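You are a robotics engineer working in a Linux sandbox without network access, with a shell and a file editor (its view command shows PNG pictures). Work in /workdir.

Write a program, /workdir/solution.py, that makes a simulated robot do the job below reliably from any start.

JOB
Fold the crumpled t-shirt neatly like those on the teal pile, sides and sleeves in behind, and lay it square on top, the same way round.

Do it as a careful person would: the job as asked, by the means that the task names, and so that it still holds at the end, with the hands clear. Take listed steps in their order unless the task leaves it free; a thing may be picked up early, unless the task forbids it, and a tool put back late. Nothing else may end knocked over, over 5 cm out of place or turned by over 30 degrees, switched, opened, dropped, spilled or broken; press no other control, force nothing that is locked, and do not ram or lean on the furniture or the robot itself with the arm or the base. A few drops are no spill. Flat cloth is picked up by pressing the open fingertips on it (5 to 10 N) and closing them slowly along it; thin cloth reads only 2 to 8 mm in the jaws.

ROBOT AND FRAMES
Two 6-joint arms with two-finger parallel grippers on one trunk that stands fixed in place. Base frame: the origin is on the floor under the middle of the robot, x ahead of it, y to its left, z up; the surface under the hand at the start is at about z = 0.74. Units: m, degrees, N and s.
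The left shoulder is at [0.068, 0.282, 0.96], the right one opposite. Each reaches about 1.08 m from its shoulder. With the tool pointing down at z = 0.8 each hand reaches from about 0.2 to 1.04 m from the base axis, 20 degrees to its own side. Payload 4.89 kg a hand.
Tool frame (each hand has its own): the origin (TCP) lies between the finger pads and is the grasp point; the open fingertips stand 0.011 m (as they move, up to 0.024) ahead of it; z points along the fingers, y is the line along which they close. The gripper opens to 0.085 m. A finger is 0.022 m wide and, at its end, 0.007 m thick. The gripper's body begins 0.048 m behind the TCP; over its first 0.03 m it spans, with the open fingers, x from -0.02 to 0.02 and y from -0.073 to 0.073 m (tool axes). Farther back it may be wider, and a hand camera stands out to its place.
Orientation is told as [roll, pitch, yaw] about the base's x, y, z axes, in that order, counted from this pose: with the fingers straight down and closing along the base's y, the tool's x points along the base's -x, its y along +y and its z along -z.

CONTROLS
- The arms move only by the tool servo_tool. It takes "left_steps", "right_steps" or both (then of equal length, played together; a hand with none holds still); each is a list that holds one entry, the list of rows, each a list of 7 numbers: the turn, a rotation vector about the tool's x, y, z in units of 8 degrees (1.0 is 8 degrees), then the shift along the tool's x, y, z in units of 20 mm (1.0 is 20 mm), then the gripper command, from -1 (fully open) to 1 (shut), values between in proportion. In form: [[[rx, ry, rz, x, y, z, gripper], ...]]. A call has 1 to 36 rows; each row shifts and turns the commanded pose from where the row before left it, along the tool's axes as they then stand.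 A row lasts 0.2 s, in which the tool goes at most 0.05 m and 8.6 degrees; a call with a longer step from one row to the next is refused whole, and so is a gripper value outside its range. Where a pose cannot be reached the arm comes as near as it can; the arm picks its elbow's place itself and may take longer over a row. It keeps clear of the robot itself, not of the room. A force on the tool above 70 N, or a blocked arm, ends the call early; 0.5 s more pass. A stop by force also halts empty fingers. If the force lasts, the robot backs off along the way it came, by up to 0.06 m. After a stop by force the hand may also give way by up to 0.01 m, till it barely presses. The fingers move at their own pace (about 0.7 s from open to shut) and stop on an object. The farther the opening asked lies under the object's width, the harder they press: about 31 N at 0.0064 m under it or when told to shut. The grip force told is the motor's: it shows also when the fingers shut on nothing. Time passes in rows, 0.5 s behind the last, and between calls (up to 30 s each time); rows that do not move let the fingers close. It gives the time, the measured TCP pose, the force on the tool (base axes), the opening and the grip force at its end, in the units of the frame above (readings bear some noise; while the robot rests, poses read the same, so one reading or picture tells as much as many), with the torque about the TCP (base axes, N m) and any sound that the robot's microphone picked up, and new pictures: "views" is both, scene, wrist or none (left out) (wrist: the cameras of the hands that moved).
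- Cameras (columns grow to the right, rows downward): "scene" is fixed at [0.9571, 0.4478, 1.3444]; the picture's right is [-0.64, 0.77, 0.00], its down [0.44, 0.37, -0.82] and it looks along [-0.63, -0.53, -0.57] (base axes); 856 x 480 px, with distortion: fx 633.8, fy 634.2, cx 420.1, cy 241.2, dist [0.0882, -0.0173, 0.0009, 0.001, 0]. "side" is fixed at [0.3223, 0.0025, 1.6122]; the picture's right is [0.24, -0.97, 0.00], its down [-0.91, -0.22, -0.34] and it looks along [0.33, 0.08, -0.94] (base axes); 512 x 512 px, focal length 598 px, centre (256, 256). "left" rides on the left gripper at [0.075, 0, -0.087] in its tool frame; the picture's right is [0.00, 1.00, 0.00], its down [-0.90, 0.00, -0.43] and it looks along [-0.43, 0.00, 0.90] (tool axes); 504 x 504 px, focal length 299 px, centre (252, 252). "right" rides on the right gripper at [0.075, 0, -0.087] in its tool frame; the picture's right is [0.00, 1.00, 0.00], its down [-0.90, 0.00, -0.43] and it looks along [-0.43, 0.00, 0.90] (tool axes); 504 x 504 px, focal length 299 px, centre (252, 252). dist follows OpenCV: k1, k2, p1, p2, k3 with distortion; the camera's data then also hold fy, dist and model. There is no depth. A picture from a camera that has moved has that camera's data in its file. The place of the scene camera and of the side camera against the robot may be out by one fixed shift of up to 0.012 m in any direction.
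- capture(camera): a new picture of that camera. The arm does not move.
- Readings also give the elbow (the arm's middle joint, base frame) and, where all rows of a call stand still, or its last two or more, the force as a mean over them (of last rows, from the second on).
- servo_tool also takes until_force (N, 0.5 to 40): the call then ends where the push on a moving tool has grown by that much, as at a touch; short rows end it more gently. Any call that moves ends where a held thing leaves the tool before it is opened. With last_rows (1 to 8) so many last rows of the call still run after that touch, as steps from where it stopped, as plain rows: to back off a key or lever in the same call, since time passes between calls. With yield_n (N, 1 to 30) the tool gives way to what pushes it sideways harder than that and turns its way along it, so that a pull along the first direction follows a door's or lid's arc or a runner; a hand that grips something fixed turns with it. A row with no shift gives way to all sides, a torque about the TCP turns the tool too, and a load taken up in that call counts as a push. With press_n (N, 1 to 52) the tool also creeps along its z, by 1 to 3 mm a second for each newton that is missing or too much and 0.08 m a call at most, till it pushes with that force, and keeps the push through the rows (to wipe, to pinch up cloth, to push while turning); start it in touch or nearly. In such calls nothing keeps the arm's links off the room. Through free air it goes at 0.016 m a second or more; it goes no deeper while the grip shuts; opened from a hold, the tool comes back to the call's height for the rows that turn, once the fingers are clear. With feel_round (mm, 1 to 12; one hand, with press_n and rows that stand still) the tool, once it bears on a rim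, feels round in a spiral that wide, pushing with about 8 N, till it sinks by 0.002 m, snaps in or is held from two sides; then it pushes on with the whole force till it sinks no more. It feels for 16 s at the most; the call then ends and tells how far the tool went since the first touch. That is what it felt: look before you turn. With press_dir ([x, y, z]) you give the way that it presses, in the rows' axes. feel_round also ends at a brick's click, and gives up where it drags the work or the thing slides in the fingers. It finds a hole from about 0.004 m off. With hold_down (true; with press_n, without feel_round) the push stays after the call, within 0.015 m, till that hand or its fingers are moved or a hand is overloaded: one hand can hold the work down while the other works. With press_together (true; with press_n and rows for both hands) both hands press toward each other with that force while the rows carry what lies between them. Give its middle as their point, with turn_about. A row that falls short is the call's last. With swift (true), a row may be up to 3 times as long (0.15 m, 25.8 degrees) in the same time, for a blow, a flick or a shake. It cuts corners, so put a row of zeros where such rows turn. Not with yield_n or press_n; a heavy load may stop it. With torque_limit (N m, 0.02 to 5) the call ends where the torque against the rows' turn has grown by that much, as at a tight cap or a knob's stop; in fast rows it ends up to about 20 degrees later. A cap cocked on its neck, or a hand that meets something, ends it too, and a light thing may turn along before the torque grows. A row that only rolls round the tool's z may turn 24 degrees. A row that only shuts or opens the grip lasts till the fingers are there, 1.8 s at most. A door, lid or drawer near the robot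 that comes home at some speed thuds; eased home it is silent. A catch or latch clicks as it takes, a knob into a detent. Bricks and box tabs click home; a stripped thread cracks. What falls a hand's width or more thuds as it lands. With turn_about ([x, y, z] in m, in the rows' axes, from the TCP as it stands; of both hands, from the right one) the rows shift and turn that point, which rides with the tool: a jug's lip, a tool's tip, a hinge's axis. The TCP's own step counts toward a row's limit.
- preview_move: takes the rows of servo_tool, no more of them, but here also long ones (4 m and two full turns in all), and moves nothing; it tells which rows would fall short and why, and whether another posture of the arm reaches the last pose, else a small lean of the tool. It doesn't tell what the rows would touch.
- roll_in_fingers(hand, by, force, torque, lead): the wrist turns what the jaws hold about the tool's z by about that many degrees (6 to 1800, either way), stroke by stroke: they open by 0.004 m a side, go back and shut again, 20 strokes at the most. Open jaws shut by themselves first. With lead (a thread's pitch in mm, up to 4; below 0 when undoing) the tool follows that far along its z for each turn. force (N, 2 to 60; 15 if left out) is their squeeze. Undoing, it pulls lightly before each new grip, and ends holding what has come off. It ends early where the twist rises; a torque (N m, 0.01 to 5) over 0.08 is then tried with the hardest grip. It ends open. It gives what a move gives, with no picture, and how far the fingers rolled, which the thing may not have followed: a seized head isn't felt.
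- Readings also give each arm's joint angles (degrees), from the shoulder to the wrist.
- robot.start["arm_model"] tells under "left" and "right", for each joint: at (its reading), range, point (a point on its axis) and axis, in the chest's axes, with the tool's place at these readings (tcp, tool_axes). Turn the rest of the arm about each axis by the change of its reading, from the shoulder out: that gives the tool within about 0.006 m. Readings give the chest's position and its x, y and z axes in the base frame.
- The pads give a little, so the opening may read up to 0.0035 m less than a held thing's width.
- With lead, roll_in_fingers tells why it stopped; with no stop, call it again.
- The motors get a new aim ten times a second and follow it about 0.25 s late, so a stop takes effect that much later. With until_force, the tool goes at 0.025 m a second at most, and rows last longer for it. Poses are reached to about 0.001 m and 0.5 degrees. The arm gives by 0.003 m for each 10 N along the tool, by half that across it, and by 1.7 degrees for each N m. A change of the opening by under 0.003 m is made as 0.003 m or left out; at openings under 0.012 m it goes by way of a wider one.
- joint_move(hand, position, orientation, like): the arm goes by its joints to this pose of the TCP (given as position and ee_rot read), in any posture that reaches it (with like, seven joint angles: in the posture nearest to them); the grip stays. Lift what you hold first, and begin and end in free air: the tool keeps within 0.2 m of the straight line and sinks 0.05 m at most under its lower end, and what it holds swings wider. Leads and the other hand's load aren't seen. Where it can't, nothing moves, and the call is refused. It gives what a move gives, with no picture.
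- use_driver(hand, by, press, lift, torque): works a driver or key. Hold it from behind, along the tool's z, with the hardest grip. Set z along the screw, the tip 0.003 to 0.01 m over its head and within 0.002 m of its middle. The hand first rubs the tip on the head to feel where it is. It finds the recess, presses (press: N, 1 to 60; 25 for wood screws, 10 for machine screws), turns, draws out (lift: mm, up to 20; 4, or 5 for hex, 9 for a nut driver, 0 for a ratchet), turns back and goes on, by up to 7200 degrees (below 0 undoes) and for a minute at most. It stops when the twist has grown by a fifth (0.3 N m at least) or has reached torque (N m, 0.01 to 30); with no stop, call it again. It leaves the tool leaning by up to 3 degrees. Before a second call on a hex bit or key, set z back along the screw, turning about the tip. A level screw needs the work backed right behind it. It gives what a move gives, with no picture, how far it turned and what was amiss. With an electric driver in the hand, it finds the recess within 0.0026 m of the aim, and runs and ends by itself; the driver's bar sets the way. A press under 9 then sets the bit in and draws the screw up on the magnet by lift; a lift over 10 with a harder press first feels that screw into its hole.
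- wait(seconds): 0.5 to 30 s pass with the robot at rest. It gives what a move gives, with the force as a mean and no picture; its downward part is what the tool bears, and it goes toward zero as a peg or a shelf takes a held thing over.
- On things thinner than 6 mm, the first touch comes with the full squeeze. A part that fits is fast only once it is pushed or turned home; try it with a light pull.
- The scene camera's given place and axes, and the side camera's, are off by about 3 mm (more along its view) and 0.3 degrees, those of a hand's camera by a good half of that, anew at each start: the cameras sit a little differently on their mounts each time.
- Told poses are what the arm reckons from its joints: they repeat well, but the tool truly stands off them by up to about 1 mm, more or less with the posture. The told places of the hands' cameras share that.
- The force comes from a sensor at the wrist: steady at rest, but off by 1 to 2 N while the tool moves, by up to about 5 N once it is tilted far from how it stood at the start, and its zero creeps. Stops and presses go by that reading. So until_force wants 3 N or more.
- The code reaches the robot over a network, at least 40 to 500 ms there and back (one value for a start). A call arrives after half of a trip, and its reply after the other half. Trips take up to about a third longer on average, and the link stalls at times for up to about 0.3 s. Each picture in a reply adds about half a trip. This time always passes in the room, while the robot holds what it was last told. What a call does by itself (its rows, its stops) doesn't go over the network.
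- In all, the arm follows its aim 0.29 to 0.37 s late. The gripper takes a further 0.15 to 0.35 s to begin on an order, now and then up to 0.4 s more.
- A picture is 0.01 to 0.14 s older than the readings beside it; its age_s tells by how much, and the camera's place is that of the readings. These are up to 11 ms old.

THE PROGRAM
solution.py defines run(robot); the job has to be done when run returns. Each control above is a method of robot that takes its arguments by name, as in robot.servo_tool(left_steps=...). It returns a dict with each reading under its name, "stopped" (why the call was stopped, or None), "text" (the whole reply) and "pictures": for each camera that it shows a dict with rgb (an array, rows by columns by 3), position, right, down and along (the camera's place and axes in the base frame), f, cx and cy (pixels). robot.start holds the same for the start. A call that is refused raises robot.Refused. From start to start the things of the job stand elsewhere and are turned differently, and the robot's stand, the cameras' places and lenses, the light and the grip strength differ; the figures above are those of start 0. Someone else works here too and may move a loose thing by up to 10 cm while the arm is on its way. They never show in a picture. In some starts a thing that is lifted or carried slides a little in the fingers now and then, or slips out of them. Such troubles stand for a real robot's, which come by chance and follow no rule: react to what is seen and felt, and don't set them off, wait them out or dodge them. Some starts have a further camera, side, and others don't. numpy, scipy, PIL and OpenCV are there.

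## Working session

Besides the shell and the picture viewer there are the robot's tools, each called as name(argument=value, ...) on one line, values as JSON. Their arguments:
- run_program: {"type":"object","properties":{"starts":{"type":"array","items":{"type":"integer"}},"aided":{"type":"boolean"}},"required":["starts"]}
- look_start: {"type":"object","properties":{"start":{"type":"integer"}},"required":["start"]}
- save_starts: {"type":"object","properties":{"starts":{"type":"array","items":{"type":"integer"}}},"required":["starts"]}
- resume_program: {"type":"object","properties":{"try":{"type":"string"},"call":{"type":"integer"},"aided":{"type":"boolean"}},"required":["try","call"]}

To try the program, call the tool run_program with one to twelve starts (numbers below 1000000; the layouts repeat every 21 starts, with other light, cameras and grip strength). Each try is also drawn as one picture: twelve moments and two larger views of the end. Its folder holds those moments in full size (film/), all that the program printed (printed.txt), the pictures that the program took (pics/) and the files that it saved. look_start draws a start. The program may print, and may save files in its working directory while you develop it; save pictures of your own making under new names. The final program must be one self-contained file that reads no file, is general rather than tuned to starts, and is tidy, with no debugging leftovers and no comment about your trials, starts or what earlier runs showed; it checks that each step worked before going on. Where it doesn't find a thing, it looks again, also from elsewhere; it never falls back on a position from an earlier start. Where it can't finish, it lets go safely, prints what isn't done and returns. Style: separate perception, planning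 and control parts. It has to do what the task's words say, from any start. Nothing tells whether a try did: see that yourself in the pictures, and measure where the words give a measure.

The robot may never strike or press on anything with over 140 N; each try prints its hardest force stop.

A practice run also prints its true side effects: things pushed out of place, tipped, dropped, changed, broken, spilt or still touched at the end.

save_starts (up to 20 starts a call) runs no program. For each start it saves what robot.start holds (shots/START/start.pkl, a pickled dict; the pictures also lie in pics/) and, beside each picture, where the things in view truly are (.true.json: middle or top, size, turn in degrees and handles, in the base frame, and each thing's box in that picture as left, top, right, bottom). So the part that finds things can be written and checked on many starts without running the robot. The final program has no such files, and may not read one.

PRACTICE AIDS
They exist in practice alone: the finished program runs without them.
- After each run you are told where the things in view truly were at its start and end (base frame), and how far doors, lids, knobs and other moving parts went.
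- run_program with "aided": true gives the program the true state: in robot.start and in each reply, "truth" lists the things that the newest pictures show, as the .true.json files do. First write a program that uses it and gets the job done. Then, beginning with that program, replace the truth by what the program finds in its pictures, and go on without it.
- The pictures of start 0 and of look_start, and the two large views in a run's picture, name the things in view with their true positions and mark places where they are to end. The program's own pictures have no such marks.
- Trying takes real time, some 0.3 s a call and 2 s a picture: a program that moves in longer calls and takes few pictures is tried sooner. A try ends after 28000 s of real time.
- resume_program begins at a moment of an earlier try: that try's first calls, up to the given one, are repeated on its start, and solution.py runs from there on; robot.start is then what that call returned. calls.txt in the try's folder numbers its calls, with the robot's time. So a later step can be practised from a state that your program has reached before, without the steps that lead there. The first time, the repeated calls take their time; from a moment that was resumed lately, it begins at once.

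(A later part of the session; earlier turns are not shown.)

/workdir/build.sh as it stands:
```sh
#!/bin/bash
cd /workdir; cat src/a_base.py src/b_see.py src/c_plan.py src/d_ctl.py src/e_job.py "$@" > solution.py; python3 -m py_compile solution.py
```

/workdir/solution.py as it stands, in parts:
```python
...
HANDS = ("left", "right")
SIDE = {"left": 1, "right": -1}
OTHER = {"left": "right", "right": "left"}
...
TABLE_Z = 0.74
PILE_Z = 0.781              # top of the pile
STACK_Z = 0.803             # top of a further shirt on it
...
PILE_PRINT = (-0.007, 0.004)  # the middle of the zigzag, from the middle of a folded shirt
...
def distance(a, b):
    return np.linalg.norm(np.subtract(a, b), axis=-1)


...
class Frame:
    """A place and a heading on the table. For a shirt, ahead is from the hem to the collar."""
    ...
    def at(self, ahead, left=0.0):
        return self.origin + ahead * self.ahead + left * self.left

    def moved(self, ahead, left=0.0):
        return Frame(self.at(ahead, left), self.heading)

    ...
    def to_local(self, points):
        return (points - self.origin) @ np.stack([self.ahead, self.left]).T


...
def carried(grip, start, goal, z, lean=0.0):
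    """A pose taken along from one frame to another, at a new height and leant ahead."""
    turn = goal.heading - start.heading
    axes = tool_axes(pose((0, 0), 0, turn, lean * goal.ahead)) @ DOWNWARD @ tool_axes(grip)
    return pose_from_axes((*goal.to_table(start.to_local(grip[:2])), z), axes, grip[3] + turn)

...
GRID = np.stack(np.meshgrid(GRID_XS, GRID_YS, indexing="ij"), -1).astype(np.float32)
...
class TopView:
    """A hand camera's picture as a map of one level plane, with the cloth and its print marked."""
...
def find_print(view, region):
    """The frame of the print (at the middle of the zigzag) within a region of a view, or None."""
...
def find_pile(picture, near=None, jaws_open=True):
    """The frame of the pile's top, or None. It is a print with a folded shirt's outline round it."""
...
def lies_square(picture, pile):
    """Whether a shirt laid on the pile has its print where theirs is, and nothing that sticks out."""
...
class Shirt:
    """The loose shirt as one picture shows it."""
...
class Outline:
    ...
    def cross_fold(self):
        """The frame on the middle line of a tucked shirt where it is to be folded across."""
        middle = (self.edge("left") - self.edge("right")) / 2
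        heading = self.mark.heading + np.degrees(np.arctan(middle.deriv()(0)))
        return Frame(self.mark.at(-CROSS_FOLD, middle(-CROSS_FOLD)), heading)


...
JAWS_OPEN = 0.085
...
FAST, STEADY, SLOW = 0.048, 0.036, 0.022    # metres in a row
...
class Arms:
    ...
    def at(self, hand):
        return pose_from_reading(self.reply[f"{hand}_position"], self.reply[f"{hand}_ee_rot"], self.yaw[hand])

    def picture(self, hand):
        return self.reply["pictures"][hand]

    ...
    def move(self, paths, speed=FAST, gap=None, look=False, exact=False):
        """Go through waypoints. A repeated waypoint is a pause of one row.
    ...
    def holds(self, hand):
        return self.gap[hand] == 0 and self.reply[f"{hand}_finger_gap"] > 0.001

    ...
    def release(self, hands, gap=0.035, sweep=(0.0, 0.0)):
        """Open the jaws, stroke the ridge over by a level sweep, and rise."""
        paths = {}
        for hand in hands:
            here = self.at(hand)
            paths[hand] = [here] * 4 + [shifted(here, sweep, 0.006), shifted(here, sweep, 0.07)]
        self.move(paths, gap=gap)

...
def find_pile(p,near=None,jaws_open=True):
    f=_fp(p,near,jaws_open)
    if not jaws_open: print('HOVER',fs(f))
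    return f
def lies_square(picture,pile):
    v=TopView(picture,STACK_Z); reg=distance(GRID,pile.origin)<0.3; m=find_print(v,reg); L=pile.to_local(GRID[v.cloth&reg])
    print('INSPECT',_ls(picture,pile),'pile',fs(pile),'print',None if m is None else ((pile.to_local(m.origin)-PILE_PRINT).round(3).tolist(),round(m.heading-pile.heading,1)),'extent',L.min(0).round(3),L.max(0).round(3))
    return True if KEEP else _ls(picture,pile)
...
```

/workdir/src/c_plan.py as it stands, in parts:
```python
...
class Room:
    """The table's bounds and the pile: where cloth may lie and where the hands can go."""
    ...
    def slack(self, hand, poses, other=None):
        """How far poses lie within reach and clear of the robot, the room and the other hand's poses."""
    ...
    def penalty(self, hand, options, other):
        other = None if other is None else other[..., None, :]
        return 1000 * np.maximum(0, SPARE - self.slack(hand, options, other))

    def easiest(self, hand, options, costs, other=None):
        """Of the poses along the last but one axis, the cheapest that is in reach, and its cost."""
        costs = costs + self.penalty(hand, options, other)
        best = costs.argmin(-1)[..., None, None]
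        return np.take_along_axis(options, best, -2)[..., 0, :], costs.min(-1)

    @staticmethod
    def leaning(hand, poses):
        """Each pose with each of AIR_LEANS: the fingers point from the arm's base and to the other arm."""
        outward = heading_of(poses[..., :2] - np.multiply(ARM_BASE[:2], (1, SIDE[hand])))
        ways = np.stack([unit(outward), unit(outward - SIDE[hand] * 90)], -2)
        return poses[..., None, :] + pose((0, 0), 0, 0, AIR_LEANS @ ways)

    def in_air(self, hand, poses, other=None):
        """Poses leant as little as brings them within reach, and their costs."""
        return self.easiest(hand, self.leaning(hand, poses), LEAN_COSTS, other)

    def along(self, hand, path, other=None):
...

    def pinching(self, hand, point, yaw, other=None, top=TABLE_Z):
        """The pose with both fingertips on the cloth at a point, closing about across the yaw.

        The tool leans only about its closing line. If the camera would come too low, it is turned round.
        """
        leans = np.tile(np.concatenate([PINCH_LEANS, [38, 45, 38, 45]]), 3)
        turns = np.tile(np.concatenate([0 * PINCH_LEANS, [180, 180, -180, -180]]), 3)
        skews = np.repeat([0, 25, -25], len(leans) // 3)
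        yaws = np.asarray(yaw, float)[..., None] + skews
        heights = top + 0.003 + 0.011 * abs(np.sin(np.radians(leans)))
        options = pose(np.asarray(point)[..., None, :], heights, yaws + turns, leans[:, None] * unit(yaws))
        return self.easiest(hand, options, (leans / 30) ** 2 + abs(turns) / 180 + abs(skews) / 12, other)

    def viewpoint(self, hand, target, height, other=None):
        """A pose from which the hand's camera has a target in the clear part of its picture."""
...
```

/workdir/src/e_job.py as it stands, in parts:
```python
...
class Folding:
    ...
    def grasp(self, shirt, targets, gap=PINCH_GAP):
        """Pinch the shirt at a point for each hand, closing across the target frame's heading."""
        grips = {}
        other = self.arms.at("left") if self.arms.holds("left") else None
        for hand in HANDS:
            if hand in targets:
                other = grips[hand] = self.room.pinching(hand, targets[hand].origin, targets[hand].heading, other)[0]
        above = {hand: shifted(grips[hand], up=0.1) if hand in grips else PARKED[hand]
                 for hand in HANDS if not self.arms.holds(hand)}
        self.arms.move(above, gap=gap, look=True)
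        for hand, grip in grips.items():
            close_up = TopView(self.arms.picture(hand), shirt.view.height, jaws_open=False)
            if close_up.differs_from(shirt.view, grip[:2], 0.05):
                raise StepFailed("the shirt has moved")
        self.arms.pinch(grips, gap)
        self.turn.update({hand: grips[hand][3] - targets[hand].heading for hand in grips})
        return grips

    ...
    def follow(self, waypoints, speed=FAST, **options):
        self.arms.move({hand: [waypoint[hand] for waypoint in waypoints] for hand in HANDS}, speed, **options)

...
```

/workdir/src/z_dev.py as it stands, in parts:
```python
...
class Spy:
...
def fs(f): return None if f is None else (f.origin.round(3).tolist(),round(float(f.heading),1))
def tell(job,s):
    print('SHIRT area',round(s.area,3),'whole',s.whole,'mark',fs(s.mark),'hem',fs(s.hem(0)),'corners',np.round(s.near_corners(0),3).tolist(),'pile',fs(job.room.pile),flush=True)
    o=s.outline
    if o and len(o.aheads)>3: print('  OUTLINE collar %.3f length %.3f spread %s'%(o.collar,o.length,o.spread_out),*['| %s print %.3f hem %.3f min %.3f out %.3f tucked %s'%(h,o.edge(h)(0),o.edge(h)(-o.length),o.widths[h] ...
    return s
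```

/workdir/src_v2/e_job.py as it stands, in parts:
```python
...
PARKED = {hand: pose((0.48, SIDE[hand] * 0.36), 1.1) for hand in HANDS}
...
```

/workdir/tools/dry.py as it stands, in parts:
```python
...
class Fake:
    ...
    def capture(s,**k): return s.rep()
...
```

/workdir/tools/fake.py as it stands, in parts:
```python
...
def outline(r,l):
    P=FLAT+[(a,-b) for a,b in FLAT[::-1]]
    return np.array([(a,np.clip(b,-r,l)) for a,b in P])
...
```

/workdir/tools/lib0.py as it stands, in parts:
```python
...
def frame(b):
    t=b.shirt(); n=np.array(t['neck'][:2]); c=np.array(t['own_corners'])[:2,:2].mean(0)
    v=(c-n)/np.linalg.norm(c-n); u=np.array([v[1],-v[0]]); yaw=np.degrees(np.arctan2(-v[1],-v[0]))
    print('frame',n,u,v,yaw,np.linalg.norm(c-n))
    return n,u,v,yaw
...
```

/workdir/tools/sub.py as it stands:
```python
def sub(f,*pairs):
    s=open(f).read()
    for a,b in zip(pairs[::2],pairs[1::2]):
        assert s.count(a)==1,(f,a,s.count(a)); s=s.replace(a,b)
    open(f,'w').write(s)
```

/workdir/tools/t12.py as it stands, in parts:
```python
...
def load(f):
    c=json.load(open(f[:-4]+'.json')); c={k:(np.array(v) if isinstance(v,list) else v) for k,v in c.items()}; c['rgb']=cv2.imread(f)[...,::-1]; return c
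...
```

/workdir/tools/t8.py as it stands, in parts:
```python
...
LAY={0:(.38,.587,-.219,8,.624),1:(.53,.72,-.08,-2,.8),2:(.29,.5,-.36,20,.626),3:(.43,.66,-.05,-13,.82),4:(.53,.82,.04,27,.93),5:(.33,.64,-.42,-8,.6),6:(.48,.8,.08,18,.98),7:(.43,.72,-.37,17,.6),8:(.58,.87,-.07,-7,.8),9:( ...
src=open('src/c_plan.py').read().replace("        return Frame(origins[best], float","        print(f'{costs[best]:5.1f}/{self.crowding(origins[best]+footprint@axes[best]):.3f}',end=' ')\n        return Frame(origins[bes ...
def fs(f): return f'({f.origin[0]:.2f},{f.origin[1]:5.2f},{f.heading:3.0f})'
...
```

View /workdir/view/a.jpg

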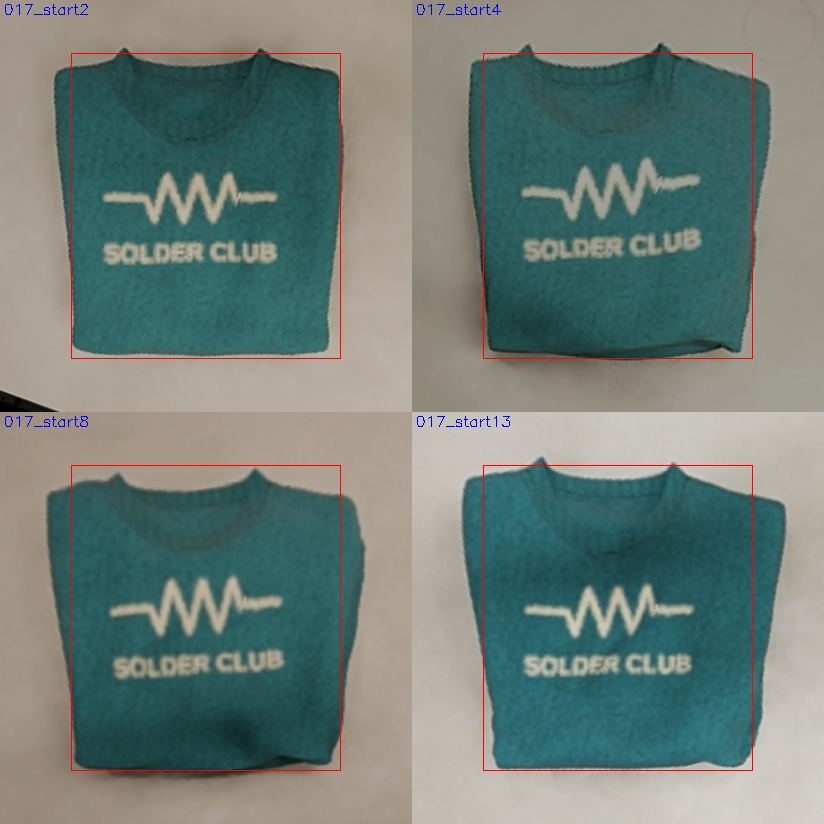

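View /workdir/runs/017_start13/film.png

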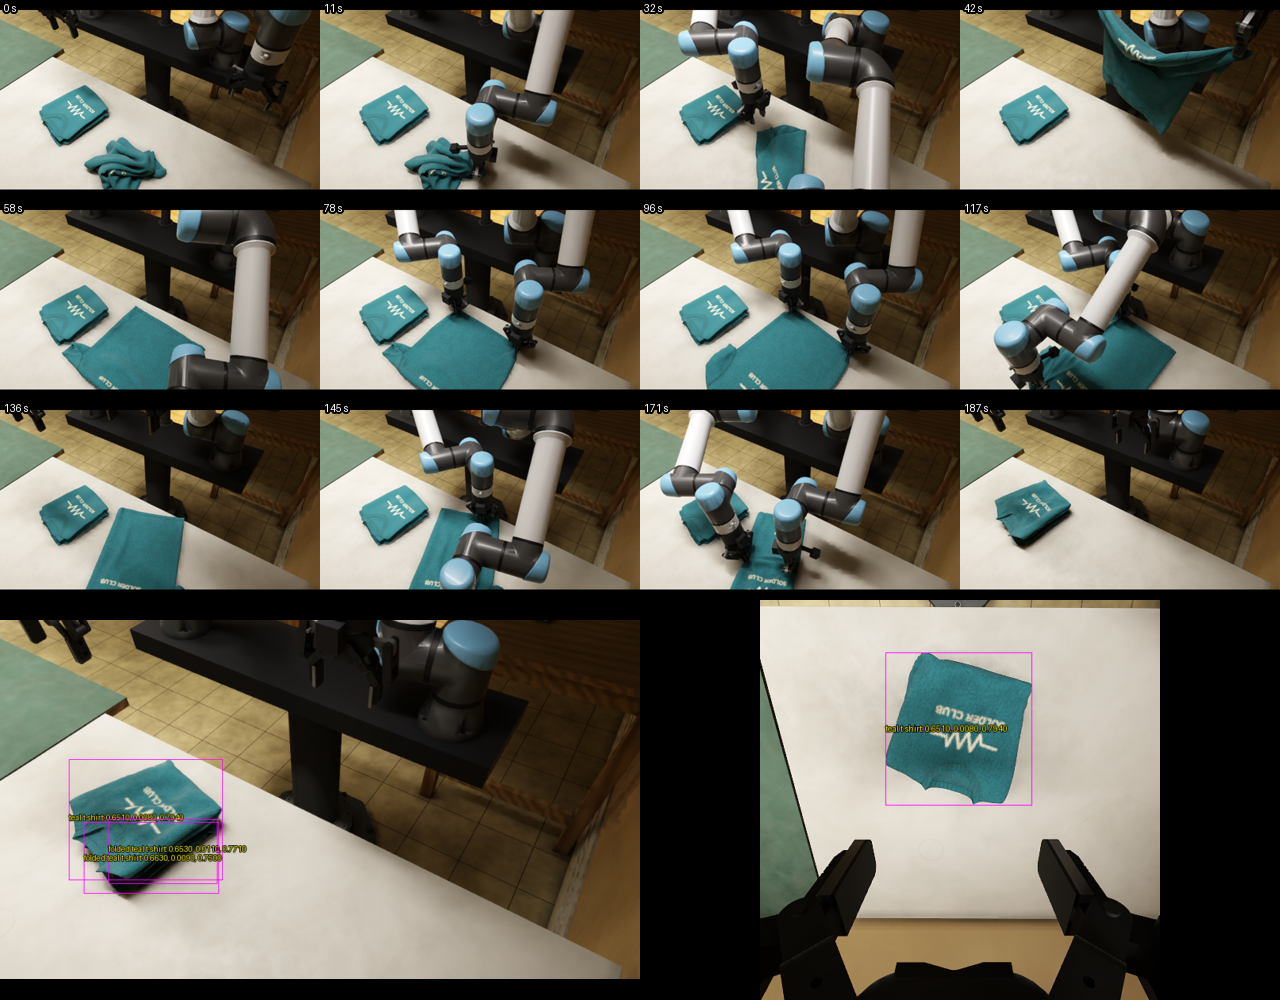

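```bash
cd /workdir; for r in 009 010 011 012; do echo "=== $r"; tail -25 runs/${r}_start0/solution.py | cut -c1-260; grep -v '^\.\.\.' runs/${r}_start0/printed.txt | tail -14 | cut -c1-220; done 2>&1 | tail -110; grep -h 'stack' runs/017_start{2,4,8,13}/printed.txt | cut -c1-200
```

```text
    R={'left':tool(yaw,10,yaw),'right':tool(yaw)}
    pinch(b,{'left':(n+s*0.1075*u+0.06*v,R['left']),'right':(n+s*0.1075*u+0.41*v,R['right'])},gap=0.04,views='wrist')
    p={h:b.pos(h) for h in HANDS}; Z=np.array([0,0,1.])
    turn=lambda a:Rot.from_rotvec(np.radians(a)*np.cross(Z,out)).as_matrix()
    b.go('raise',step=0.04,hold=2,**{h:[(p[h]-0.02*out+0.04*Z,None),(p[h]-0.16*out+0.18*Z,None)] for h in HANDS},views='both'); show(b)
    b.go('lower',step=0.025,**{h:[(p[h]-0.125*out+0.15*Z,None),(p[h]+0.02*out+0.02*Z,turn(30)@R[h]),(p[h]+0.04*out+0.004*Z,turn(40)@R[h])] for h in HANDS},views='both'); show(b)
    b.go('open',**{h:[(None,None,gap_cmd(0.02)),(None,None),(None,None),(None,None),(b.pos(h)+0.03*out+0.01*Z,None),(b.pos(h)+0.04*out+0.08*Z,None)] for h in HANDS})
def run(robot):
    b=Bot(robot)
    def P(x,z,l,t=15,w=0.30,yc=0.23): return {'left':([x,yc+w/2,z],tool(90,l,0)),'right':([x,yc-w/2,z],tool(90,l,t))}
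    W=[P(0.65,1.28,50,20)]+[P(0.91,1.24,65,30)]*4+[P(0.90,1.19,65,30),P(0.52,0.81,30,0),P(0.48,0.785,20,0),P(0.465,0.775,20,0)]
    b.go('lay',step=0.04,left=[w['left'] for w in W],right=[w['right'] for w in W]); show(b)
    release(b,HANDS); over(b,0.78)
    n,u,v,yaw=frame(b)
    tuck(b,n,u,v,yaw,-1)
    over(b,0.78)
left_finger_gap: 0.0848
left_grip_force: 0.1
left_joint angles: [10.1, 56.5, 0.0, 1.4, 50.5, 94.7, 9.3]
left_elbow: [0.4079, 0.3512, 1.195]
left hand out of reach, approached as far as the arm can: row 8 (row 8: joint 3 at its end (1 is at the shoulder); short by 0.012 m and 1.0 degrees)
right_position: [0.4965, -0.1722, 0.9836]
right_ee_rot: [4.8, -0.1, -0.5]
right_force: [0.6, 0.5, 0.1]
right_moment: [-0.07, 0.11, 0.01]
right_finger_gap: 0.0848
right_grip_force: 0.0
right_joint angles: [11.7, 2.1, 0.0, 112.3, 115.6, 85.4, 12.2]
right_elbow: [0.074, 
TRUTH [[0.487, 0.355, 0.751], [0.502, 0.136, 0.741], [0.773, 0.18, 0.745], [0.832, 0.339, 0.755]] neck [0.878, 0.167, 0.742] open 0.62 top 0.772
=== 011
    p={h:b.pos(h) for h in HANDS}
    turn=lambda a:Rot.from_rotvec(np.radians(a)*np.cross(Z,out)).as_matrix()
    b.go('raise',step=0.04,hold=2,**{h:[(p[h]-0.02*out+0.04*Z,None),(p[h]-inward*out+0.18*Z,None)] for h in HANDS}); show(b)
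    b.go('lower',step=0.025,**{h:[(p[h]-(inward-0.035)*out+0.15*Z,None),(p[h]+(end-0.02)*out+0.02*Z,turn(30)@R[h]),(p[h]+end*out+0.004*Z,turn(40)@R[h])] for h in HANDS}); show(b)
    b.go('open',**{h:[(None,None,gap_cmd(0.02)),(None,None),(None,None),(None,None),(b.pos(h)+0.03*out+0.01*Z,None),(b.pos(h)+0.04*out+0.08*Z,None)] for h in HANDS})
def stack(b,n,u,v,yaw,c,pyaw,vm=0.225,gap=0.05):
    pinch(b,{'left':(n+0.075*u+vm*v,tool(yaw-90)),'right':(n-0.075*u+vm*v,tool(yaw+90))},gap=gap,views='wrist')
    b.go('raise',step=0.03,**{h:(b.pos(h)+0.31*Z,None) for h in HANDS},views='both'); show(b)
    a=np.radians(pyaw); f=np.array([np.cos(a),np.sin(a),0]); l=np.array([-f[1],f[0],0]); c=np.array([*c,0.781])
    def P(d,z,lean): return {h:(c+d*f+s*0.075*l+z*Z,tool(pyaw-s*90,lean,pyaw)) for h,s in(('left',1),('right',-1))}
    b.go('carry',step=0.03,hold=6,**P(0.125,0.275,20),views='both'); show(b)
    W=[P(0.12,0.245,20),P(-0.085,0.045,45),P(-0.112,0.025,50)]
    b.go('lay',step=0.02,**{h:[w[h] for w in W] for h in HANDS},views='both'); show(b)
    b.go('open',**{h:[(None,None,gap_cmd(0.022)),(None,None),(None,None),(None,None),(b.pos(h)-0.04*f+0.01*Z,None),(b.pos(h)-0.05*f+0.1*Z,None)] for h in HANDS})
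    b.go('look',left=([0.5,0.25,1.0],rot(0,0,0),-1),right=([c[0]+0.03,c[1],1.03],rot(0,10,0),-1),views='both'); show(b)
def run(robot):
    b=Bot(robot)
    u=np.array([0.164,0.986]); v=np.array([-0.986,0.164])
    pinch(b,{'left':(np.array([0.806,0.301])-0.012*u+0.007*v,tool(-9.4)),'right':(np.array([0.749,-0.042])+0.012*u+0.007*v,tool(-9.4))},views='wrist')
    def P(x,z,l,t=0,w=0.285,yc=0.23): return {'left':([x,yc+w/2,z],tool(0,l,0)),'right':([x,yc-w/2,z],tool(0,l,t))}
    b.go('lift',left=[(b.pos('left')+[-0.03,0,0.1],None),P(0.6,1.28,30)['left']],right=[(b.pos('right')+[-0.03,0,0.1],None),P(0.6,1.28,30)['right']],views='both'); show(b)
    W=[P(0.91,1.24,65,30)]*5+[P(0.90,1.19,65,30),P(0.52,0.81,30,0),P(0.48,0.785,25,0),P(0.465,0.772,25,0)]
    b.go('lay',step=0.04,left=[w['left'] for w in W],right=[w['right'] for w in W]); show(b)
    release(b,HANDS); over(b)
    tuck(b,*frame(b),-1); over(b)
TRUTH [[0.481, 0.373, 0.757], [0.484, 0.085, 0.752], [0.812, -0.007, 0.752], [0.823, 0.391, 0.758]] neck [0.845, 0.248, 0.741] open 0.8 top 0.77
[5] open t=95.0 real=142 l [0.4629, 0.3716, 0.8531] [0.2, -24.7, 0.0] F[-0.4, 0.3, -1.1] gap 0.0356 0.1 | r [0.4672, 0.0857, 0.8515] [-0.1, -25.3, 0.4] F[0.7, 1.1, -0.6] gap 0.0356 0.0 
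[6] look t=98.1 real=148 l [0.68, 0.2209, 1.2007] [-0.2, 9.7, 0.3] F[-1.3, 1.0, -0.4] gap 0.0848 0.2 | r [0.499, -0.2504, 0.9995] [-0.1, -0.2, 0.0] F[0.7, 0.2, -0.5] gap 0.0852 0.0 
TRUTH [[0.475, 0.386, 0.762], [0.491, 0.08, 0.76], [0.812, -0.007, 0.752], [0.822, 0.391, 0.758]] neck [0.845, 0.248, 0.741] open 0.8 top 0.771
frame [0.845 0.248] [-0.04140094  0.99914261] [-0.99914261 -0.04140094] 2.3727771273658362 0.3623106401970552
[7] above t=101.9 real=155 l [0.7937, 0.1415, 0.7687] [0.2, -9.6, 2.3] F[-0.2, 0.2, -0.7] gap 0.04 0.1 | r [0.4298, 0.1271, 0.769] [0.0, 0.2, 2.1] F[0.9, -0.1, -0.5] gap 0.04 0.0 
[8] close t=109.9 real=209 l [0.7954, 0.1415, 0.7673] [0.0, -9.9, 2.3] F[-0.3, -0.6, 6.3] gap 0.0036 12.5 | r [0.4299, 0.127, 0.7641] [0.0, 0.0, 2.0] F[-0.4, -0.7, 5.2] gap 0.0 24.2 
[9] raise t=113.0 real=228 l [0.7889, 0.3012, 0.9437] [0.2, -9.7, 2.2] F[-0.2, -0.5, -1.4] gap 0.0036 11.5 | r [0.4228, 0.2861, 0.9419] [0.0, 0.0, 2.0] F[0.7, 0.2, -0.5] gap 0.0 24.8 
TRUTH [[0.472, 0.373, 0.77], [0.663, 0.131, 0.76], [0.805, 0.262, 0.788], [0.826, 0.382, 0.757]] neck [0.859, 0.285, 0.822] open 0.45 top 0.938
[10] lower t=116.5 real=252 l [0.7972, 0.101, 0.7724] [40.2, -7.8, -4.1] F[-0.1, 1.0, -0.7] gap 0.0036 11.8 | r [0.4321, 0.0872, 0.7677] [40.2, 0.1, 2.4] F[-0.3, -1.2, -0.4] gap 0.0 25.2 
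TRUTH [[0.48, 0.375, 0.769], [0.658, 0.121, 0.76], [0.796, 0.219, 0.743], [0.833, 0.358, 0.757]] neck [0.882, 0.213, 0.742] open 0.54 top 0.781
[11] open t=119.2 real=266 l [0.7986, 0.0609, 0.8523] [40.1, -7.8, -4.2] F[-0.5, 1.6, -1.6] gap 0.0196 0.2 | r [0.4338, 0.0471, 0.8476] [40.2, 0.1, 2.3] F[-0.2, -0.8, -0.1] gap 0.02 0.0 
[12] look t=122.2 real=269 l [0.6804, 0.219, 1.2005] [0.0, 10.0, 0.3] F[-0.4, 1.0, 0.4] gap 0.0848 0.1 | r [0.5017, -0.2488, 1.0008] [0.0, 0.0, 0.4] F[0.2, -0.9, -0.7] gap 0.0848 0.2 
TRUTH [[0.48, 0.376, 0.769], [0.658, 0.121, 0.76], [0.796, 0.219, 0.743], [0.833, 0.358, 0.757]] neck [0.883, 0.213, 0.743] open 0.54 top 0.782
=== 012
    out=np.array([*(s*u),0])
    R={'left':tool(yaw,10,yaw),'right':tool(yaw)}
    pinch(b,{'left':(n+s*0.105*u+0.05*v,R['left']),'right':(n+s*0.105*u+vh*v,R['right'])},gap=0.04,views='wrist')
    p={h:b.pos(h) for h in HANDS}
    turn=lambda a:Rot.from_rotvec(np.radians(a)*np.cross(Z,out)).as_matrix()
    b.go('raise',step=0.04,hold=2,**{h:[(p[h]-0.02*out+0.04*Z,None),(p[h]-inward*out+0.18*Z,None)] for h in HANDS}); show(b)
    b.go('lower',step=0.025,**{h:[(p[h]-(inward-0.035)*out+0.15*Z,None),(p[h]+(end-0.02)*out+0.02*Z,turn(30)@R[h]),(p[h]+end*out+0.004*Z,turn(40)@R[h])] for h in HANDS}); show(b)
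    b.go('open',**{h:[(None,None,gap_cmd(0.02)),(None,None),(None,None),(None,None),(b.pos(h)+0.03*out+0.01*Z,None),(b.pos(h)+0.04*out+0.08*Z,None)] for h in HANDS})
def stack(b,n,u,v,yaw,c,pyaw,vm=0.225,gap=0.05):
    pinch(b,{'left':(n+0.075*u+vm*v,tool(yaw-90)),'right':(n-0.075*u+vm*v,tool(yaw+90))},gap=gap,views='wrist')
    b.go('raise',step=0.03,**{h:(b.pos(h)+0.31*Z,None) for h in HANDS},views='both'); show(b)
    a=np.radians(pyaw); f=np.array([np.cos(a),np.sin(a),0]); l=np.array([-f[1],f[0],0]); c=np.array([*c,0.781])
    def P(d,z,lean): return {h:(c+d*f+s*0.075*l+z*Z,tool(pyaw-s*90,lean,pyaw)) for h,s in(('left',1),('right',-1))}
    b.go('carry',step=0.03,hold=6,**P(0.125,0.275,20),views='both'); show(b)
    W=[P(0.12,0.245,20),P(-0.085,0.045,45),P(-0.112,0.025,50)]
    b.go('lay',step=0.02,**{h:[w[h] for w in W] for h in HANDS},views='both'); show(b)
    b.go('open',**{h:[(None,None,gap_cmd(0.022)),(None,None),(None,None),(None,None),(b.pos(h)-0.04*f+0.01*Z,None),(b.pos(h)-0.05*f+0.1*Z,None)] for h in HANDS})
    b.go('look',left=([0.5,0.25,1.0],rot(0,0,0),-1),right=([c[0]+0.03,c[1],1.03],rot(0,10,0),-1),views='both'); show(b)
def run(robot):
    b=Bot(robot)
    n=np.array([0.878,0.167]); yaw=-5.0; a=np.radians(yaw); v=-np.array([np.cos(a),np.sin(a)]); u=np.array([v[1],-v[0]])
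    tuck(b,n,u,v,yaw,1,vh=0.385)
    over(b,0.66,0.22)
    n=np.array(b.shirt()['neck'][:2])
    stack(b,n,u,v,yaw,(0.587,-0.219),8)
left_grip_force: 0.0
left_joint angles: [61.3, 46.2, 0.0, 98.8, 167.5, 136.0, -30.4]
left_elbow: [0.2008, 0.1479, 1.254]
right_position: [0.4884, -0.3071, 0.8077]
right_ee_rot: [-49.8, -0.3, 98.1]
right_force: [0.3, 0.7, 0.3]
right_moment: [-0.04, -0.11, -0.05]
right_finger_gap: 0.0216
right_grip_force: 0.1
right_joint angles: [-11.7, 47.2, 0.0, 156.2, 251.4, 74.8, -102.8]
right_elbow: [0.367, -0.4761, 1.2491]
right hand out of reach, approached as far as the arm can: row 5 (row 5: the arm would meet the robot's body; short b
[13] look t=179.4 real=364 l [0.5011, 0.2505, 0.9993] [-0.5, 0.2, -0.1] F[-1.4, 0.4, -0.1] gap 0.0852 0.0 | r [0.6163, -0.2197, 1.0298] [-0.4, 9.9, -0.1] F[0.7, -1.1, -0.2] gap 0.0852 0.0 
TRUTH [[0.668, -0.078, 0.78], [0.677, -0.309, 0.799], [0.622, -0.243, 0.798], [0.616, -0.193, 0.797]] neck [0.703, -0.208, 0.783] open 0.3 top 0.822
STEP stack
[41] work/stack/grasp t=157.2 real=936 l [0.624, 0.127, 0.868] [0, 0, -63] F1 g50.4 | r [0.699, -0.018, 0.868] [0, -8, 117] F1 g50.4 
[42] work/stack/grasp/pinch t=159.0 real=941 l [0.624, 0.129, 0.769] [0, 0, -63] F1 g50.4 | r [0.699, -0.018, 0.77] [0, -8, 117] F1 g50.4 
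[43] work/stack/grasp/pinch/press t=169.2 real=1051 l [0.625, 0.128, 0.768] [0, 0, -63] F6 g6.4 | r [0.699, -0.018, 0.769] [0, -8, 117] F6 g5.6 
[44] work/stack t=174.9 real=1109 l [0.606, -0.241, 1.063] [2, -6, -70] F2 g6.4 | r [0.663, -0.397, 1.065] [0, -8, 110] F1 g5.6 
[45] work/stack t=180.0 real=1160 l [0.383, -0.324, 0.824] [20, 0, -70] F3 g6.4 | r [0.44, -0.478, 0.822] [-15, -10, 113] F1 g5.6 
[46] work/stack/release t=182.8 real=1191 l [0.358, -0.332, 0.894] [8, 0, -70] F2 g22.4 | r [0.411, -0.488, 0.892] [-15, -10, 113] F0 g21.6 
[47] work/stack t=187.4 real=1198 l [0.477, 0.361, 1.125] [0, 0, 0] F2 g85.2 | r [0.586, -0.364, 1.174] [0, 10, 0] F1 g85.2 
STEP stack
[41] work/stack/grasp t=169.7 real=1055 l [0.78, 0.393, 0.867] [0, 0, -69] F1 g50.5 | r [0.836, 0.228, 0.869] [0, 45, -94] F2 g50.5 
[42] work/stack/grasp/pinch t=171.3 real=1060 l [0.78, 0.394, 0.769] [0, 0, -69] F1 g50.5 | r [0.837, 0.227, 0.768] [0, 45, -94] F2 g50.5 
[43] work/stack/grasp/pinch/press t=180.5 real=1150 l [0.781, 0.393, 0.771] [0, 0, -69] F7 g6.8 | r [0.836, 0.23, 0.766] [0, 45, -94] F6 g4.3 
[44] work/stack t=185.5 real=1204 l [0.895, 0.176, 1.062] [8, -8, -64] F1 g6.8 | r [0.962, 0.01, 1.051] [32, 53, -73] F2 g4.0 
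[45] work/stack t=190.1 real=1249 l [0.685, 0.067, 0.823] [20, 0, -64] F1 g6.8 | r [0.76, -0.093, 0.813] [29, 50, -67] F1 g4.0 
[46] work/stack/release t=192.7 real=1270 l [0.658, 0.054, 0.893] [20, 0, -64] F1 g21.7 | r [0.733, -0.107, 0.882] [29, 50, -67] F2 g22.0 
[47] work/stack t=196.3 real=1275 l [0.481, 0.359, 1.126] [0, 0, 0] F1 g85.3 | r [0.704, 0.042, 1.176] [0, -9, 0] F1 g85.3 
STEP stack
[41] work/stack/grasp t=165.5 real=998 l [0.826, 0.306, 0.866] [0, 0, -68] F0 g50.4 | r [0.884, 0.142, 0.868] [0, 45, -93] F1 g50.4 
[42] work/stack/grasp/pinch t=167.3 real=1003 l [0.827, 0.307, 0.768] [0, 0, -68] F1 g50.4 | r [0.884, 0.142, 0.769] [0, 45, -93] F2 g50.4 
[43] work/stack/grasp/pinch/press t=175.4 real=1089 l [0.828, 0.306, 0.768] [0, -1, -69] F8 g8.0 | r [0.885, 0.144, 0.768] [0, 46, -93] F8 g6.0 
[44] work/stack t=181.1 real=1148 l [0.99, -0.0, 1.053] [40, -11, -101] F5 g7.6 | r [0.974, -0.178, 1.056] [0, 44, -122] F2 g5.3 
[45] work/stack t=186.0 real=1201 l [0.76, 0.027, 0.818] [40, 0, -98] F3 g7.6 | r [0.736, -0.148, 0.808] [59, 47, -78] F2 g5.3 
[46] work/stack/release t=188.7 real=1224 l [0.73, 0.03, 0.888] [40, 0, -98] F4 g22.3 | r [0.706, -0.144, 0.878] [59, 47, -78] F3 g22.1 
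[47] work/stack t=193.2 real=1230 l [0.48, 0.361, 1.124] [0, 0, 0] F1 g85.1 | r [0.772, -0.068, 1.175] [0, -7, 0] F1 g84.9 
STEP stack
[41] work/stack/grasp t=160.4 real=1020 l [0.684, 0.407, 0.868] [0, 0, -68] F1 g50.0 | r [0.739, 0.252, 0.87] [-4, -20, 88] F1 g50.0 
[42] work/stack/grasp/pinch t=161.9 real=1026 l [0.684, 0.408, 0.769] [0, 0, -68] F1 g50.0 | r [0.743, 0.252, 0.77] [0, -16, 87] F1 g50.0 
[43] work/stack/grasp/pinch/press t=170.9 real=1125 l [0.684, 0.408, 0.769] [0, 0, -68] F6 g8.4 | r [0.742, 0.253, 0.77] [0, -16, 87] F7 g4.4 
[44] work/stack t=176.4 real=1183 l [0.804, 0.052, 1.064] [0, 0, -104] F1 g6.8 | r [0.758, -0.109, 1.062] [0, -16, 50] F1 g4.4 
[45] work/stack t=181.1 real=1232 l [0.58, 0.11, 0.825] [0, 0, -105] F1 g7.2 | r [0.537, -0.051, 0.823] [0, -16, 50] F1 g4.4 
[46] work/stack/release t=183.6 real=1255 l [0.551, 0.117, 0.895] [0, 0, -105] F1 g22.0 | r [0.507, -0.044, 0.893] [0, -16, 50] F0 g22.4 
[47] work/stack t=187.4 real=1262 l [0.481, 0.36, 1.126] [0, 0, 0] F0 g85.2 | r [0.67, 0.007, 1.175] [0, 3, 0] F1 g85.2 
```

```bash
cd /workdir; cp -r src src_v3; cat tools/t8.py | head -3; cat runs/017_start13/calls.txt | sed -n 36,44p | cut -c1-150
python3 - <<'E'
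import sys; sys.path.insert(0,'tools')
from sub import sub
sub('src/c_plan.py','''    def pinching(self, hand, point, yaw, other=None, top=TABLE_Z):
        """The pose with both fingertips on the cloth at a point, closing about across the yaw.
''','''    @staticmethod
    def pinches(point, yaw, top=TABLE_Z):
        """The poses with both fingertips on the cloth at a point, closing about across the yaw, and their costs.
''','''        return self.easiest(hand, options, (leans / 30) ** 2 + abs(turns) / 180 + abs(skews) / 12, other)
''','''        return options, (leans / 30) ** 2 + abs(turns) / 180 + abs(skews) / 12

    def pinching(self, hand, point, yaw, other=None, top=TABLE_Z):
        """The easiest pose for a pinch, and its cost."""
        return self.easiest(hand, *self.pinches(point, yaw, top), other)

    def pinching_pair(self, targets):
        """The easiest poses for pinching at a frame with each hand."""
        lefts, left_costs = self.pinches(targets["left"].origin, targets["left"].heading)
        rights, right_costs = self.pinches(targets["right"].origin, targets["right"].heading)
        rights, costs = self.easiest("right", np.tile(rights, (len(lefts), 1, 1)), right_costs, lefts)
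        best = np.argmin(costs + left_costs + self.penalty("left", lefts, None))
        return {"left": lefts[best], "right": rights[best]}
''')
sub('src/e_job.py','''        grips = {}
        other = self.arms.at("left") if self.arms.holds("left") else None
        for hand in HANDS:
            if hand in targets:
                other = grips[hand] = self.room.pinching(hand, targets[hand].origin, targets[hand].heading, other)[0]
''','''        other = self.arms.at("left") if self.arms.holds("left") else None
        grips = self.room.pinching_pair(targets) if len(targets) == 2 else {
            hand: self.room.pinching(hand, target.origin, target.heading, other)[0] for hand, target in targets.items()}
''')
E
cat > tools/xs.py <<'E'
# experiment: stack step only, from a resumed look
ROOMS={13:(0.430,1.196,0.880,(0.658,0.006),-14.5),2:(0.376,1.042,0.626,(0.51,-0.363),20.),4:(0.53,1.296,0.93,(0.818,0.044),26.5),8:(0.58,1.342,0.78,(0.864,-0.069),-7.5),
       17:(0.53,1.294,0.932,(0.697,0.048),-4.),6:(0.484,1.248,0.96,(0.8,0.082),17.5)}
def resumed(robot):
    spy=Spy(robot); job=Folding(spy); pile=find_pile(robot.start['pictures']['right'])
    k=min(ROOMS,key=lambda k:distance(ROOMS[k][3],pile.origin)); r=job.room; r.near,r.far,r.left=ROOMS[k][:3]; r.pile=pile
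    shirt=tell(job,Shirt(robot.start['pictures']['left'],pile)); job.focus=shirt.middle
    return k,spy,job,shirt
def inspect(job):
    pile=job.room.pile
    view=job.room.viewpoint("right",pile.origin,1.15,PARKED["left"])
    job.arms.move({"left":PARKED["left"],"right":view},gap=JAWS_OPEN,look=True)
    job.arms.robot.capture(camera='scene')
    v=TopView(job.arms.picture('right'),STACK_Z); reg=distance(GRID,pile.origin)<0.3; m=find_print(v,reg); L=pile.to_local(GRID[v.cloth&reg])
    W=[L[abs(L[:,0]-a)<0.004,1] for a in (-0.1,-0.05,0,0.05,0.085)]
    print('INSPECT',lies_square(job.arms.picture('right'),pile),'pile',fs(pile),'print',None if m is None else ((pile.to_local(m.origin)-PILE_PRINT).round(3).tolist(),round(m.heading-pile.heading,1)),'extent',L.min(0).round(3),L.max(0).round(3))
    print('WIDTHS',[(round(float(w.max()),3),round(float(w.min()),3),round(float(np.ptp(w)),3)) for w in W if len(w)])
E
cat > tools/x1.py <<'E'
def run(robot):
    k,spy,job,shirt=resumed(robot); self=job
    HALF,GAP,LEAN=0.06,0.06,20
    fold=shirt.outline.cross_fold()
    grips=self.grasp(shirt,{hand:Frame(fold.at(0,SIDE[hand]*HALF),fold.heading-SIDE[hand]*90) for hand in HANDS},gap=GAP)
    def over(frame,ahead,z,lean=0): return {hand:carried(grips[hand],fold,frame.moved(ahead),PILE_Z+z,lean) for hand in HANDS}
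    spy.capture(camera='scene')
    self.follow([over(fold,0,0.27)]+[over(self.room.pile,0.13,0.26)]*4,STEADY,look=True); spy.capture(camera='scene')
    pile=self.room.pile
    self.follow([over(pile,*s) for s in [(0.13,0.25,0),(0.126,0.215,0.2*LEAN),(0.06,0.155,0.4*LEAN)]],SLOW,look=True); spy.capture(camera='scene')
    self.follow([over(pile,*s) for s in [(-0.07,0.035,0.9*LEAN),(-0.1,0.018,LEAN)]],SLOW); spy.capture(camera='scene')
    self.arms.release(HANDS,0.022,-0.03*pile.ahead)
    inspect(job); print('.'*1500)
E
./build.sh src/z_dev.py tools/xs.py tools/x1.py
cat > tools/t15.py <<'E'
exec(open('solution.py').read())
import json
def pic(f):
    c=json.load(open(f+'.json')); c={k:(np.array(v) if isinstance(v,list) else v) for k,v in c.items()}; c['rgb']=cv2.imread(f+'.png')[...,::-1]; return c
for k in (13,4,8,2):
    r=Room(*ROOMS[k][:3],Frame(*ROOMS[k][3:])); s=Shirt(pic(f'runs/017_start{k}/pics/056_left'),r.pile); fold=s.outline.cross_fold()
    for HALF in (0.08,0.07,0.06,0.05):
        g=r.pinching_pair({hand:Frame(fold.at(0,SIDE[hand]*HALF),fold.heading-SIDE[hand]*90) for hand in HANDS})
        print(k,HALF,fs(fold),*[(g[h].round(2).tolist(),round(float(r.slack(h,g[h],g[OTHER[h]])),3)) for h in HANDS])
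E
python3 tools/t15.py
```

```text
import pickle,time
exec(''.join(open(f'src/{f}.py').read() for f in('a_base','b_see','c_plan')))
LAY={0:(.38,.587,-.219,8,.624),1:(.53,.72,-.08,-2,.8),2:(.29,.5,-.36,20,.626),3:(.43,.66,-.05,-13,.82),4:(.53,.82,.04,27,.93),5:(.33,.64,-.42,-8,.6),6:(.48,.8,.08,18,.98),7:(.43,.72,-.37,17,.6),8:(.58,.87,-.07,-7,.8),9:(.29,.49,-.23,31,.66),10:(.44,.69,-.09,6,.78),11:(.19,.52,-.32,16,.626),12:(.48,.81,-.06,25,.83),13:(.42,.65,.01,-14,.88),14:(.54,.75,-.15,0,.72),15:(.23,.48,-.28,-9,.6),16:(.49,.68,-.08,-5,.78),17:(.53,.70,.05,-3,.93),18:(.35,.65,-.38,2,.6),19:(.38,.6,-.36,9,.6)}
36 141.5 s servo_tool
37 145.0 s servo_tool
38 149.6 s servo_tool
39 152.3 s servo_tool
40 156.5 s servo_tool
41 160.4 s servo_tool
42 161.9 s servo_tool
43 170.9 s servo_tool
44 176.4 s servo_tool
13 0.08 ([0.713, 0.334], 22.1) ([0.68, 0.41, 0.74, -67.94, 0.0, -0.0], 0.024) ([0.74, 0.26, 0.75, 87.06, 0.82, 15.98], 0.014)
13 0.07 ([0.713, 0.334], 22.1) ([0.69, 0.4, 0.74, -67.94, 0.0, -0.0], 0.013) ([0.74, 0.27, 0.75, 87.06, 1.23, 23.97], 0.013)
13 0.06 ([0.713, 0.334], 22.1) ([0.69, 0.39, 0.75, -67.94, 6.01, -14.83], 0.014) ([0.74, 0.28, 0.75, 87.06, 1.23, 23.97], 0.014)
13 0.05 ([0.713, 0.334], 22.1) ([0.69, 0.38, 0.75, -67.94, 11.27, -27.8], 0.017) ([0.73, 0.29, 0.75, 87.06, 1.54, 29.96], 0.017)Traceback (most recent call last):
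  File "/workdir/tools/t15.py", line 6, in <module>
    r=Room(*ROOMS[k][:3],Frame(*ROOMS[k][3:])); s=Shirt(pic(f'runs/017_start{k}/pics/056_left'),r.pile); fold=s.outline.cross_fold()
                                                        ~~~^^^^^^^^^^^^^^^^^^^^^^^^^^^^^^^^^^^^
  File "/workdir/tools/t15.py", line 4, in pic
    c=json.load(open(f+'.json')); c={k:(np.array(v) if isinstance(v,list) else v) for k,v in c.items()}; c['rgb']=cv2.imread(f+'.png')[...,::-1]; return c
                ~~~~^^^^^^^^^^^
FileNotFoundError: [Errno 2] No such file or directory: 'runs/017_start4/pics/056_left.json'
```

```bash
cd /workdir; sed -i "s#pic(f'runs/017_start{k}/pics/056_left')#pic(sorted(glob.glob(f'runs/017_start{k}/pics/*_left.png'))[-4][:-4])#; s/^import json/import json,glob/" tools/t15.py; python3 tools/t15.py
```

```text
13 0.08 ([0.713, 0.334], 22.1) ([0.68, 0.41, 0.74, -67.94, 0.0, -0.0], 0.024) ([0.74, 0.26, 0.75, 87.06, 0.82, 15.98], 0.014)
13 0.07 ([0.713, 0.334], 22.1) ([0.69, 0.4, 0.74, -67.94, 0.0, -0.0], 0.013) ([0.74, 0.27, 0.75, 87.06, 1.23, 23.97], 0.013)
13 0.06 ([0.713, 0.334], 22.1) ([0.69, 0.39, 0.75, -67.94, 6.01, -14.83], 0.014) ([0.74, 0.28, 0.75, 87.06, 1.23, 23.97], 0.014)
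13 0.05 ([0.713, 0.334], 22.1) ([0.69, 0.38, 0.75, -67.94, 11.27, -27.8], 0.017) ([0.73, 0.29, 0.75, 87.06, 1.54, 29.96], 0.017)
4 0.08 ([0.808, 0.319], 21.0) ([0.78, 0.39, 0.74, -68.98, 0.0, -0.0], 0.055) ([0.84, 0.24, 0.75, -93.98, 3.13, 44.89], 0.014)
4 0.07 ([0.808, 0.319], 21.0) ([0.78, 0.38, 0.74, -68.98, 0.0, -0.0], 0.035) ([0.83, 0.25, 0.75, -93.98, 3.13, 44.89], 0.011)
4 0.06 ([0.808, 0.319], 21.0) ([0.79, 0.38, 0.74, -68.98, 0.0, -0.0], 0.015) ([0.83, 0.26, 0.75, -93.98, 3.13, 44.89], 0.009)
4 0.05 ([0.808, 0.319], 21.0) ([0.79, 0.37, 0.75, -68.98, 5.74, -14.94], 0.016) ([0.83, 0.27, 0.75, -93.98, 3.13, 44.89], 0.006)
8 0.08 ([0.856, 0.233], 21.5) ([0.83, 0.31, 0.74, -68.48, 0.0, -0.0], 0.055) ([0.89, 0.16, 0.75, -93.48, 2.73, 44.92], 0.015)
8 0.07 ([0.856, 0.233], 21.5) ([0.83, 0.3, 0.74, -68.48, 0.0, -0.0], 0.035) ([0.88, 0.17, 0.75, -93.48, 2.73, 44.92], 0.014)
8 0.06 ([0.856, 0.233], 21.5) ([0.83, 0.29, 0.74, -68.48, 0.0, -0.0], 0.015) ([0.88, 0.18, 0.75, -93.48, 2.73, 44.92], 0.013)
8 0.05 ([0.856, 0.233], 21.5) ([0.84, 0.28, 0.75, -68.48, 5.87, -14.88], 0.016) ([0.87, 0.19, 0.75, -93.48, 2.73, 44.92], 0.011)
2 0.08 ([0.66, 0.057], 26.8) ([0.62, 0.13, 0.74, -63.21, 0.0, -0.0], 0.015) ([0.7, -0.01, 0.74, 116.79, -3.61, 7.14], 0.015)
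2 0.07 ([0.66, 0.057], 26.8) ([0.63, 0.12, 0.74, -63.21, 3.61, -7.14], 0.016) ([0.69, -0.01, 0.75, 116.79, -7.21, 14.28], 0.016)
2 0.06 ([0.66, 0.057], 26.8) ([0.63, 0.11, 0.75, -63.21, 7.21, -14.28], 0.016) ([0.69, 0.0, 0.75, 116.79, -10.82, 21.42], 0.016)
2 0.05 ([0.66, 0.057], 26.8) ([0.64, 0.1, 0.75, -63.21, 10.82, -21.42], 0.013) ([0.68, 0.01, 0.75, 116.79, -13.52, 26.78], 0.013)
```

resume_program(try="017_start13", call=40)

```text
start 13: the program ran to its end; ended at 188 s after 13 calls; force stops 0; side effects: none; picture: runs/018_start13/film.png
truly, at the start (base frame, m): teal t-shirt middle [0.738, 0.331, 0.766], its own corners (two of the hem, then the upper outer ends) [[0.697, 0.288, 0.746], [0.703, 0.341, 0.742], [0.761, 0.304, 0.741], [0.678, 0.464, 0.747]], the middle of its top edge [0.76, 0.382, 0.742], 20% lying open; folded teal t-shirt middle [0.653, 0.011, 0.771], turned -104.0 degrees; folded teal t-shirt middle [0.663, 0.009, 0.75], turned -107.0 degrees
truly, at the end (base frame, m): teal t-shirt middle [0.649, 0.009, 0.796], its own corners (two of the hem, then the upper outer ends) [[0.746, 0.021, 0.792], [0.703, -0.106, 0.783], [0.694, -0.015, 0.794], [0.698, -0.02, 0.815]], the middle of its top edge [0.769, -0.002, 0.783], 30% lying open; folded teal t-shirt middle [0.653, 0.011, 0.771], turned -104.0 degrees; folded teal t-shirt middle [0.663, 0.009, 0.75], turned -107.0 degrees
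-24, 87] F1 g60.0 
[3] grasp/pinch/press t=169.7 real=69 l [0.689, 0.396, 0.771] [0, -16, -68] F6 g7.6 | r [0.735, 0.269, 0.77] [0, -24, 87] F6 g8.8 
[5]  t=175.4 real=110 l [0.801, 0.039, 1.062] [0, -16, -104] F2 g7.2 | r [0.764, -0.092, 1.059] [0, -24, 51] F1 g8.0 
[7]  t=178.2 real=143 l [0.729, 0.057, 0.959] [8, -16, -107] F2 g7.2 | r [0.691, -0.073, 0.958] [-8, -27, 54] F1 g8.0 
[9]  t=181.4 real=173 l [0.57, 0.097, 0.822] [21, -16, -110] F2 g7.2 | r [0.533, -0.033, 0.819] [-21, -31, 60] F2 g8.4 
[11] release t=184.0 real=199 l [0.541, 0.104, 0.892] [21, -15, -110] F2 g22.0 | r [0.504, -0.024, 0.888] [-21, -31, 60] F1 g22.4 
[12] inspect t=188.0 real=205 l [0.48, 0.36, 1.125] [0, 0, 0] F1 g85.2 | r [0.669, 0.007, 1.175] [0, 3, 0] F0 g84.8 
INSPECT True pile ([0.658, 0.006], -14.5) print ([0.019, 0.005], np.float64(0.5)) extent [-0.118 -0.123] [0.119 0.11 ]
WIDTHS [(0.094, -0.106, 0.201), (0.099, -0.107, 0.207), (0.106, -0.118, 0.224), (0.11, -0.12, 0.23), (0.109, -0.105, 0.215)]
.........................................................................................................................................................................................................................................................................................................................................................................................................................................................................................................................................................................................................................................................................................................................................................................................................................................................................................................................................................................................................................................................................................................................................................................................................................................................................................................................................................................................................................................................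...................................................................................................
```

resume_program(try="017_start4", call=40)

```text
start 4: the program ran to its end; ended at 198 s after 13 calls; force stops 0; side effects: none; picture: runs/019_start4/film.png
truly, at the start (base frame, m): teal t-shirt middle [0.853, 0.307, 0.767], its own corners (two of the hem, then the upper outer ends) [[0.796, 0.289, 0.746], [0.826, 0.333, 0.742], [0.859, 0.273, 0.741], [0.865, 0.453, 0.747]], the middle of its top edge [0.896, 0.341, 0.742], 20% lying open
truly, at the end (base frame, m): teal t-shirt middle [0.813, 0.035, 0.795], its own corners (two of the hem, then the upper outer ends) [[0.891, 0.125, 0.789], [0.944, -0.013, 0.778], [0.868, 0.053, 0.793], [0.852, 0.028, 0.798]], the middle of its top edge [0.91, 0.105, 0.785], 30% lying open; folded teal t-shirt middle [0.816, 0.042, 0.771], turned -63.0 degrees; folded teal t-shirt middle [0.823, 0.05, 0.75], turned -66.0 degrees
 0.768] [0, 45, -94] F2 g60.5 
[3] grasp/pinch/press t=180.0 real=92 l [0.788, 0.375, 0.771] [0, 0, -69] F7 g8.4 | r [0.829, 0.246, 0.77] [0, 45, -93] F6 g4.3 
[5]  t=185.1 real=131 l [0.902, 0.158, 1.062] [8, -8, -64] F1 g8.1 | r [0.954, 0.028, 1.052] [31, 53, -73] F1 g3.7 
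[7]  t=187.9 real=151 l [0.842, 0.122, 0.961] [8, 0, -64] F1 g8.1 | r [0.897, -0.003, 0.952] [11, 48, -80] F1 g3.7 
[9]  t=191.2 real=177 l [0.695, 0.048, 0.823] [20, 0, -63] F1 g8.1 | r [0.75, -0.074, 0.814] [29, 50, -68] F3 g3.7 
[11] release t=193.8 real=195 l [0.668, 0.035, 0.892] [20, 0, -63] F1 g22.0 | r [0.723, -0.088, 0.883] [28, 50, -68] F1 g21.7 
[12] inspect t=197.6 real=199 l [0.479, 0.36, 1.125] [0, 0, 0] F1 g85.3 | r [0.703, 0.044, 1.175] [0, -9, 0] F0 g85.3 
INSPECT True pile ([0.818, 0.044], 26.5) print ([0.011, 0.004], np.float64(4.0)) extent [-0.122 -0.125] [0.112 0.111]
WIDTHS [(0.102, -0.094, 0.197), (0.102, -0.099, 0.201), (0.107, -0.114, 0.221), (0.11, -0.124, 0.233), (0.109, -0.125, 0.233)]
............................................................................................................................................................................................................................................................................................................................................................................................................................................................................................................................................................................................................................................................................................................................................................................................................................................................................................................................................................................................................................................................................................................................................................................................................................................................................................................................................................................................................................................................................................................................................................
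```

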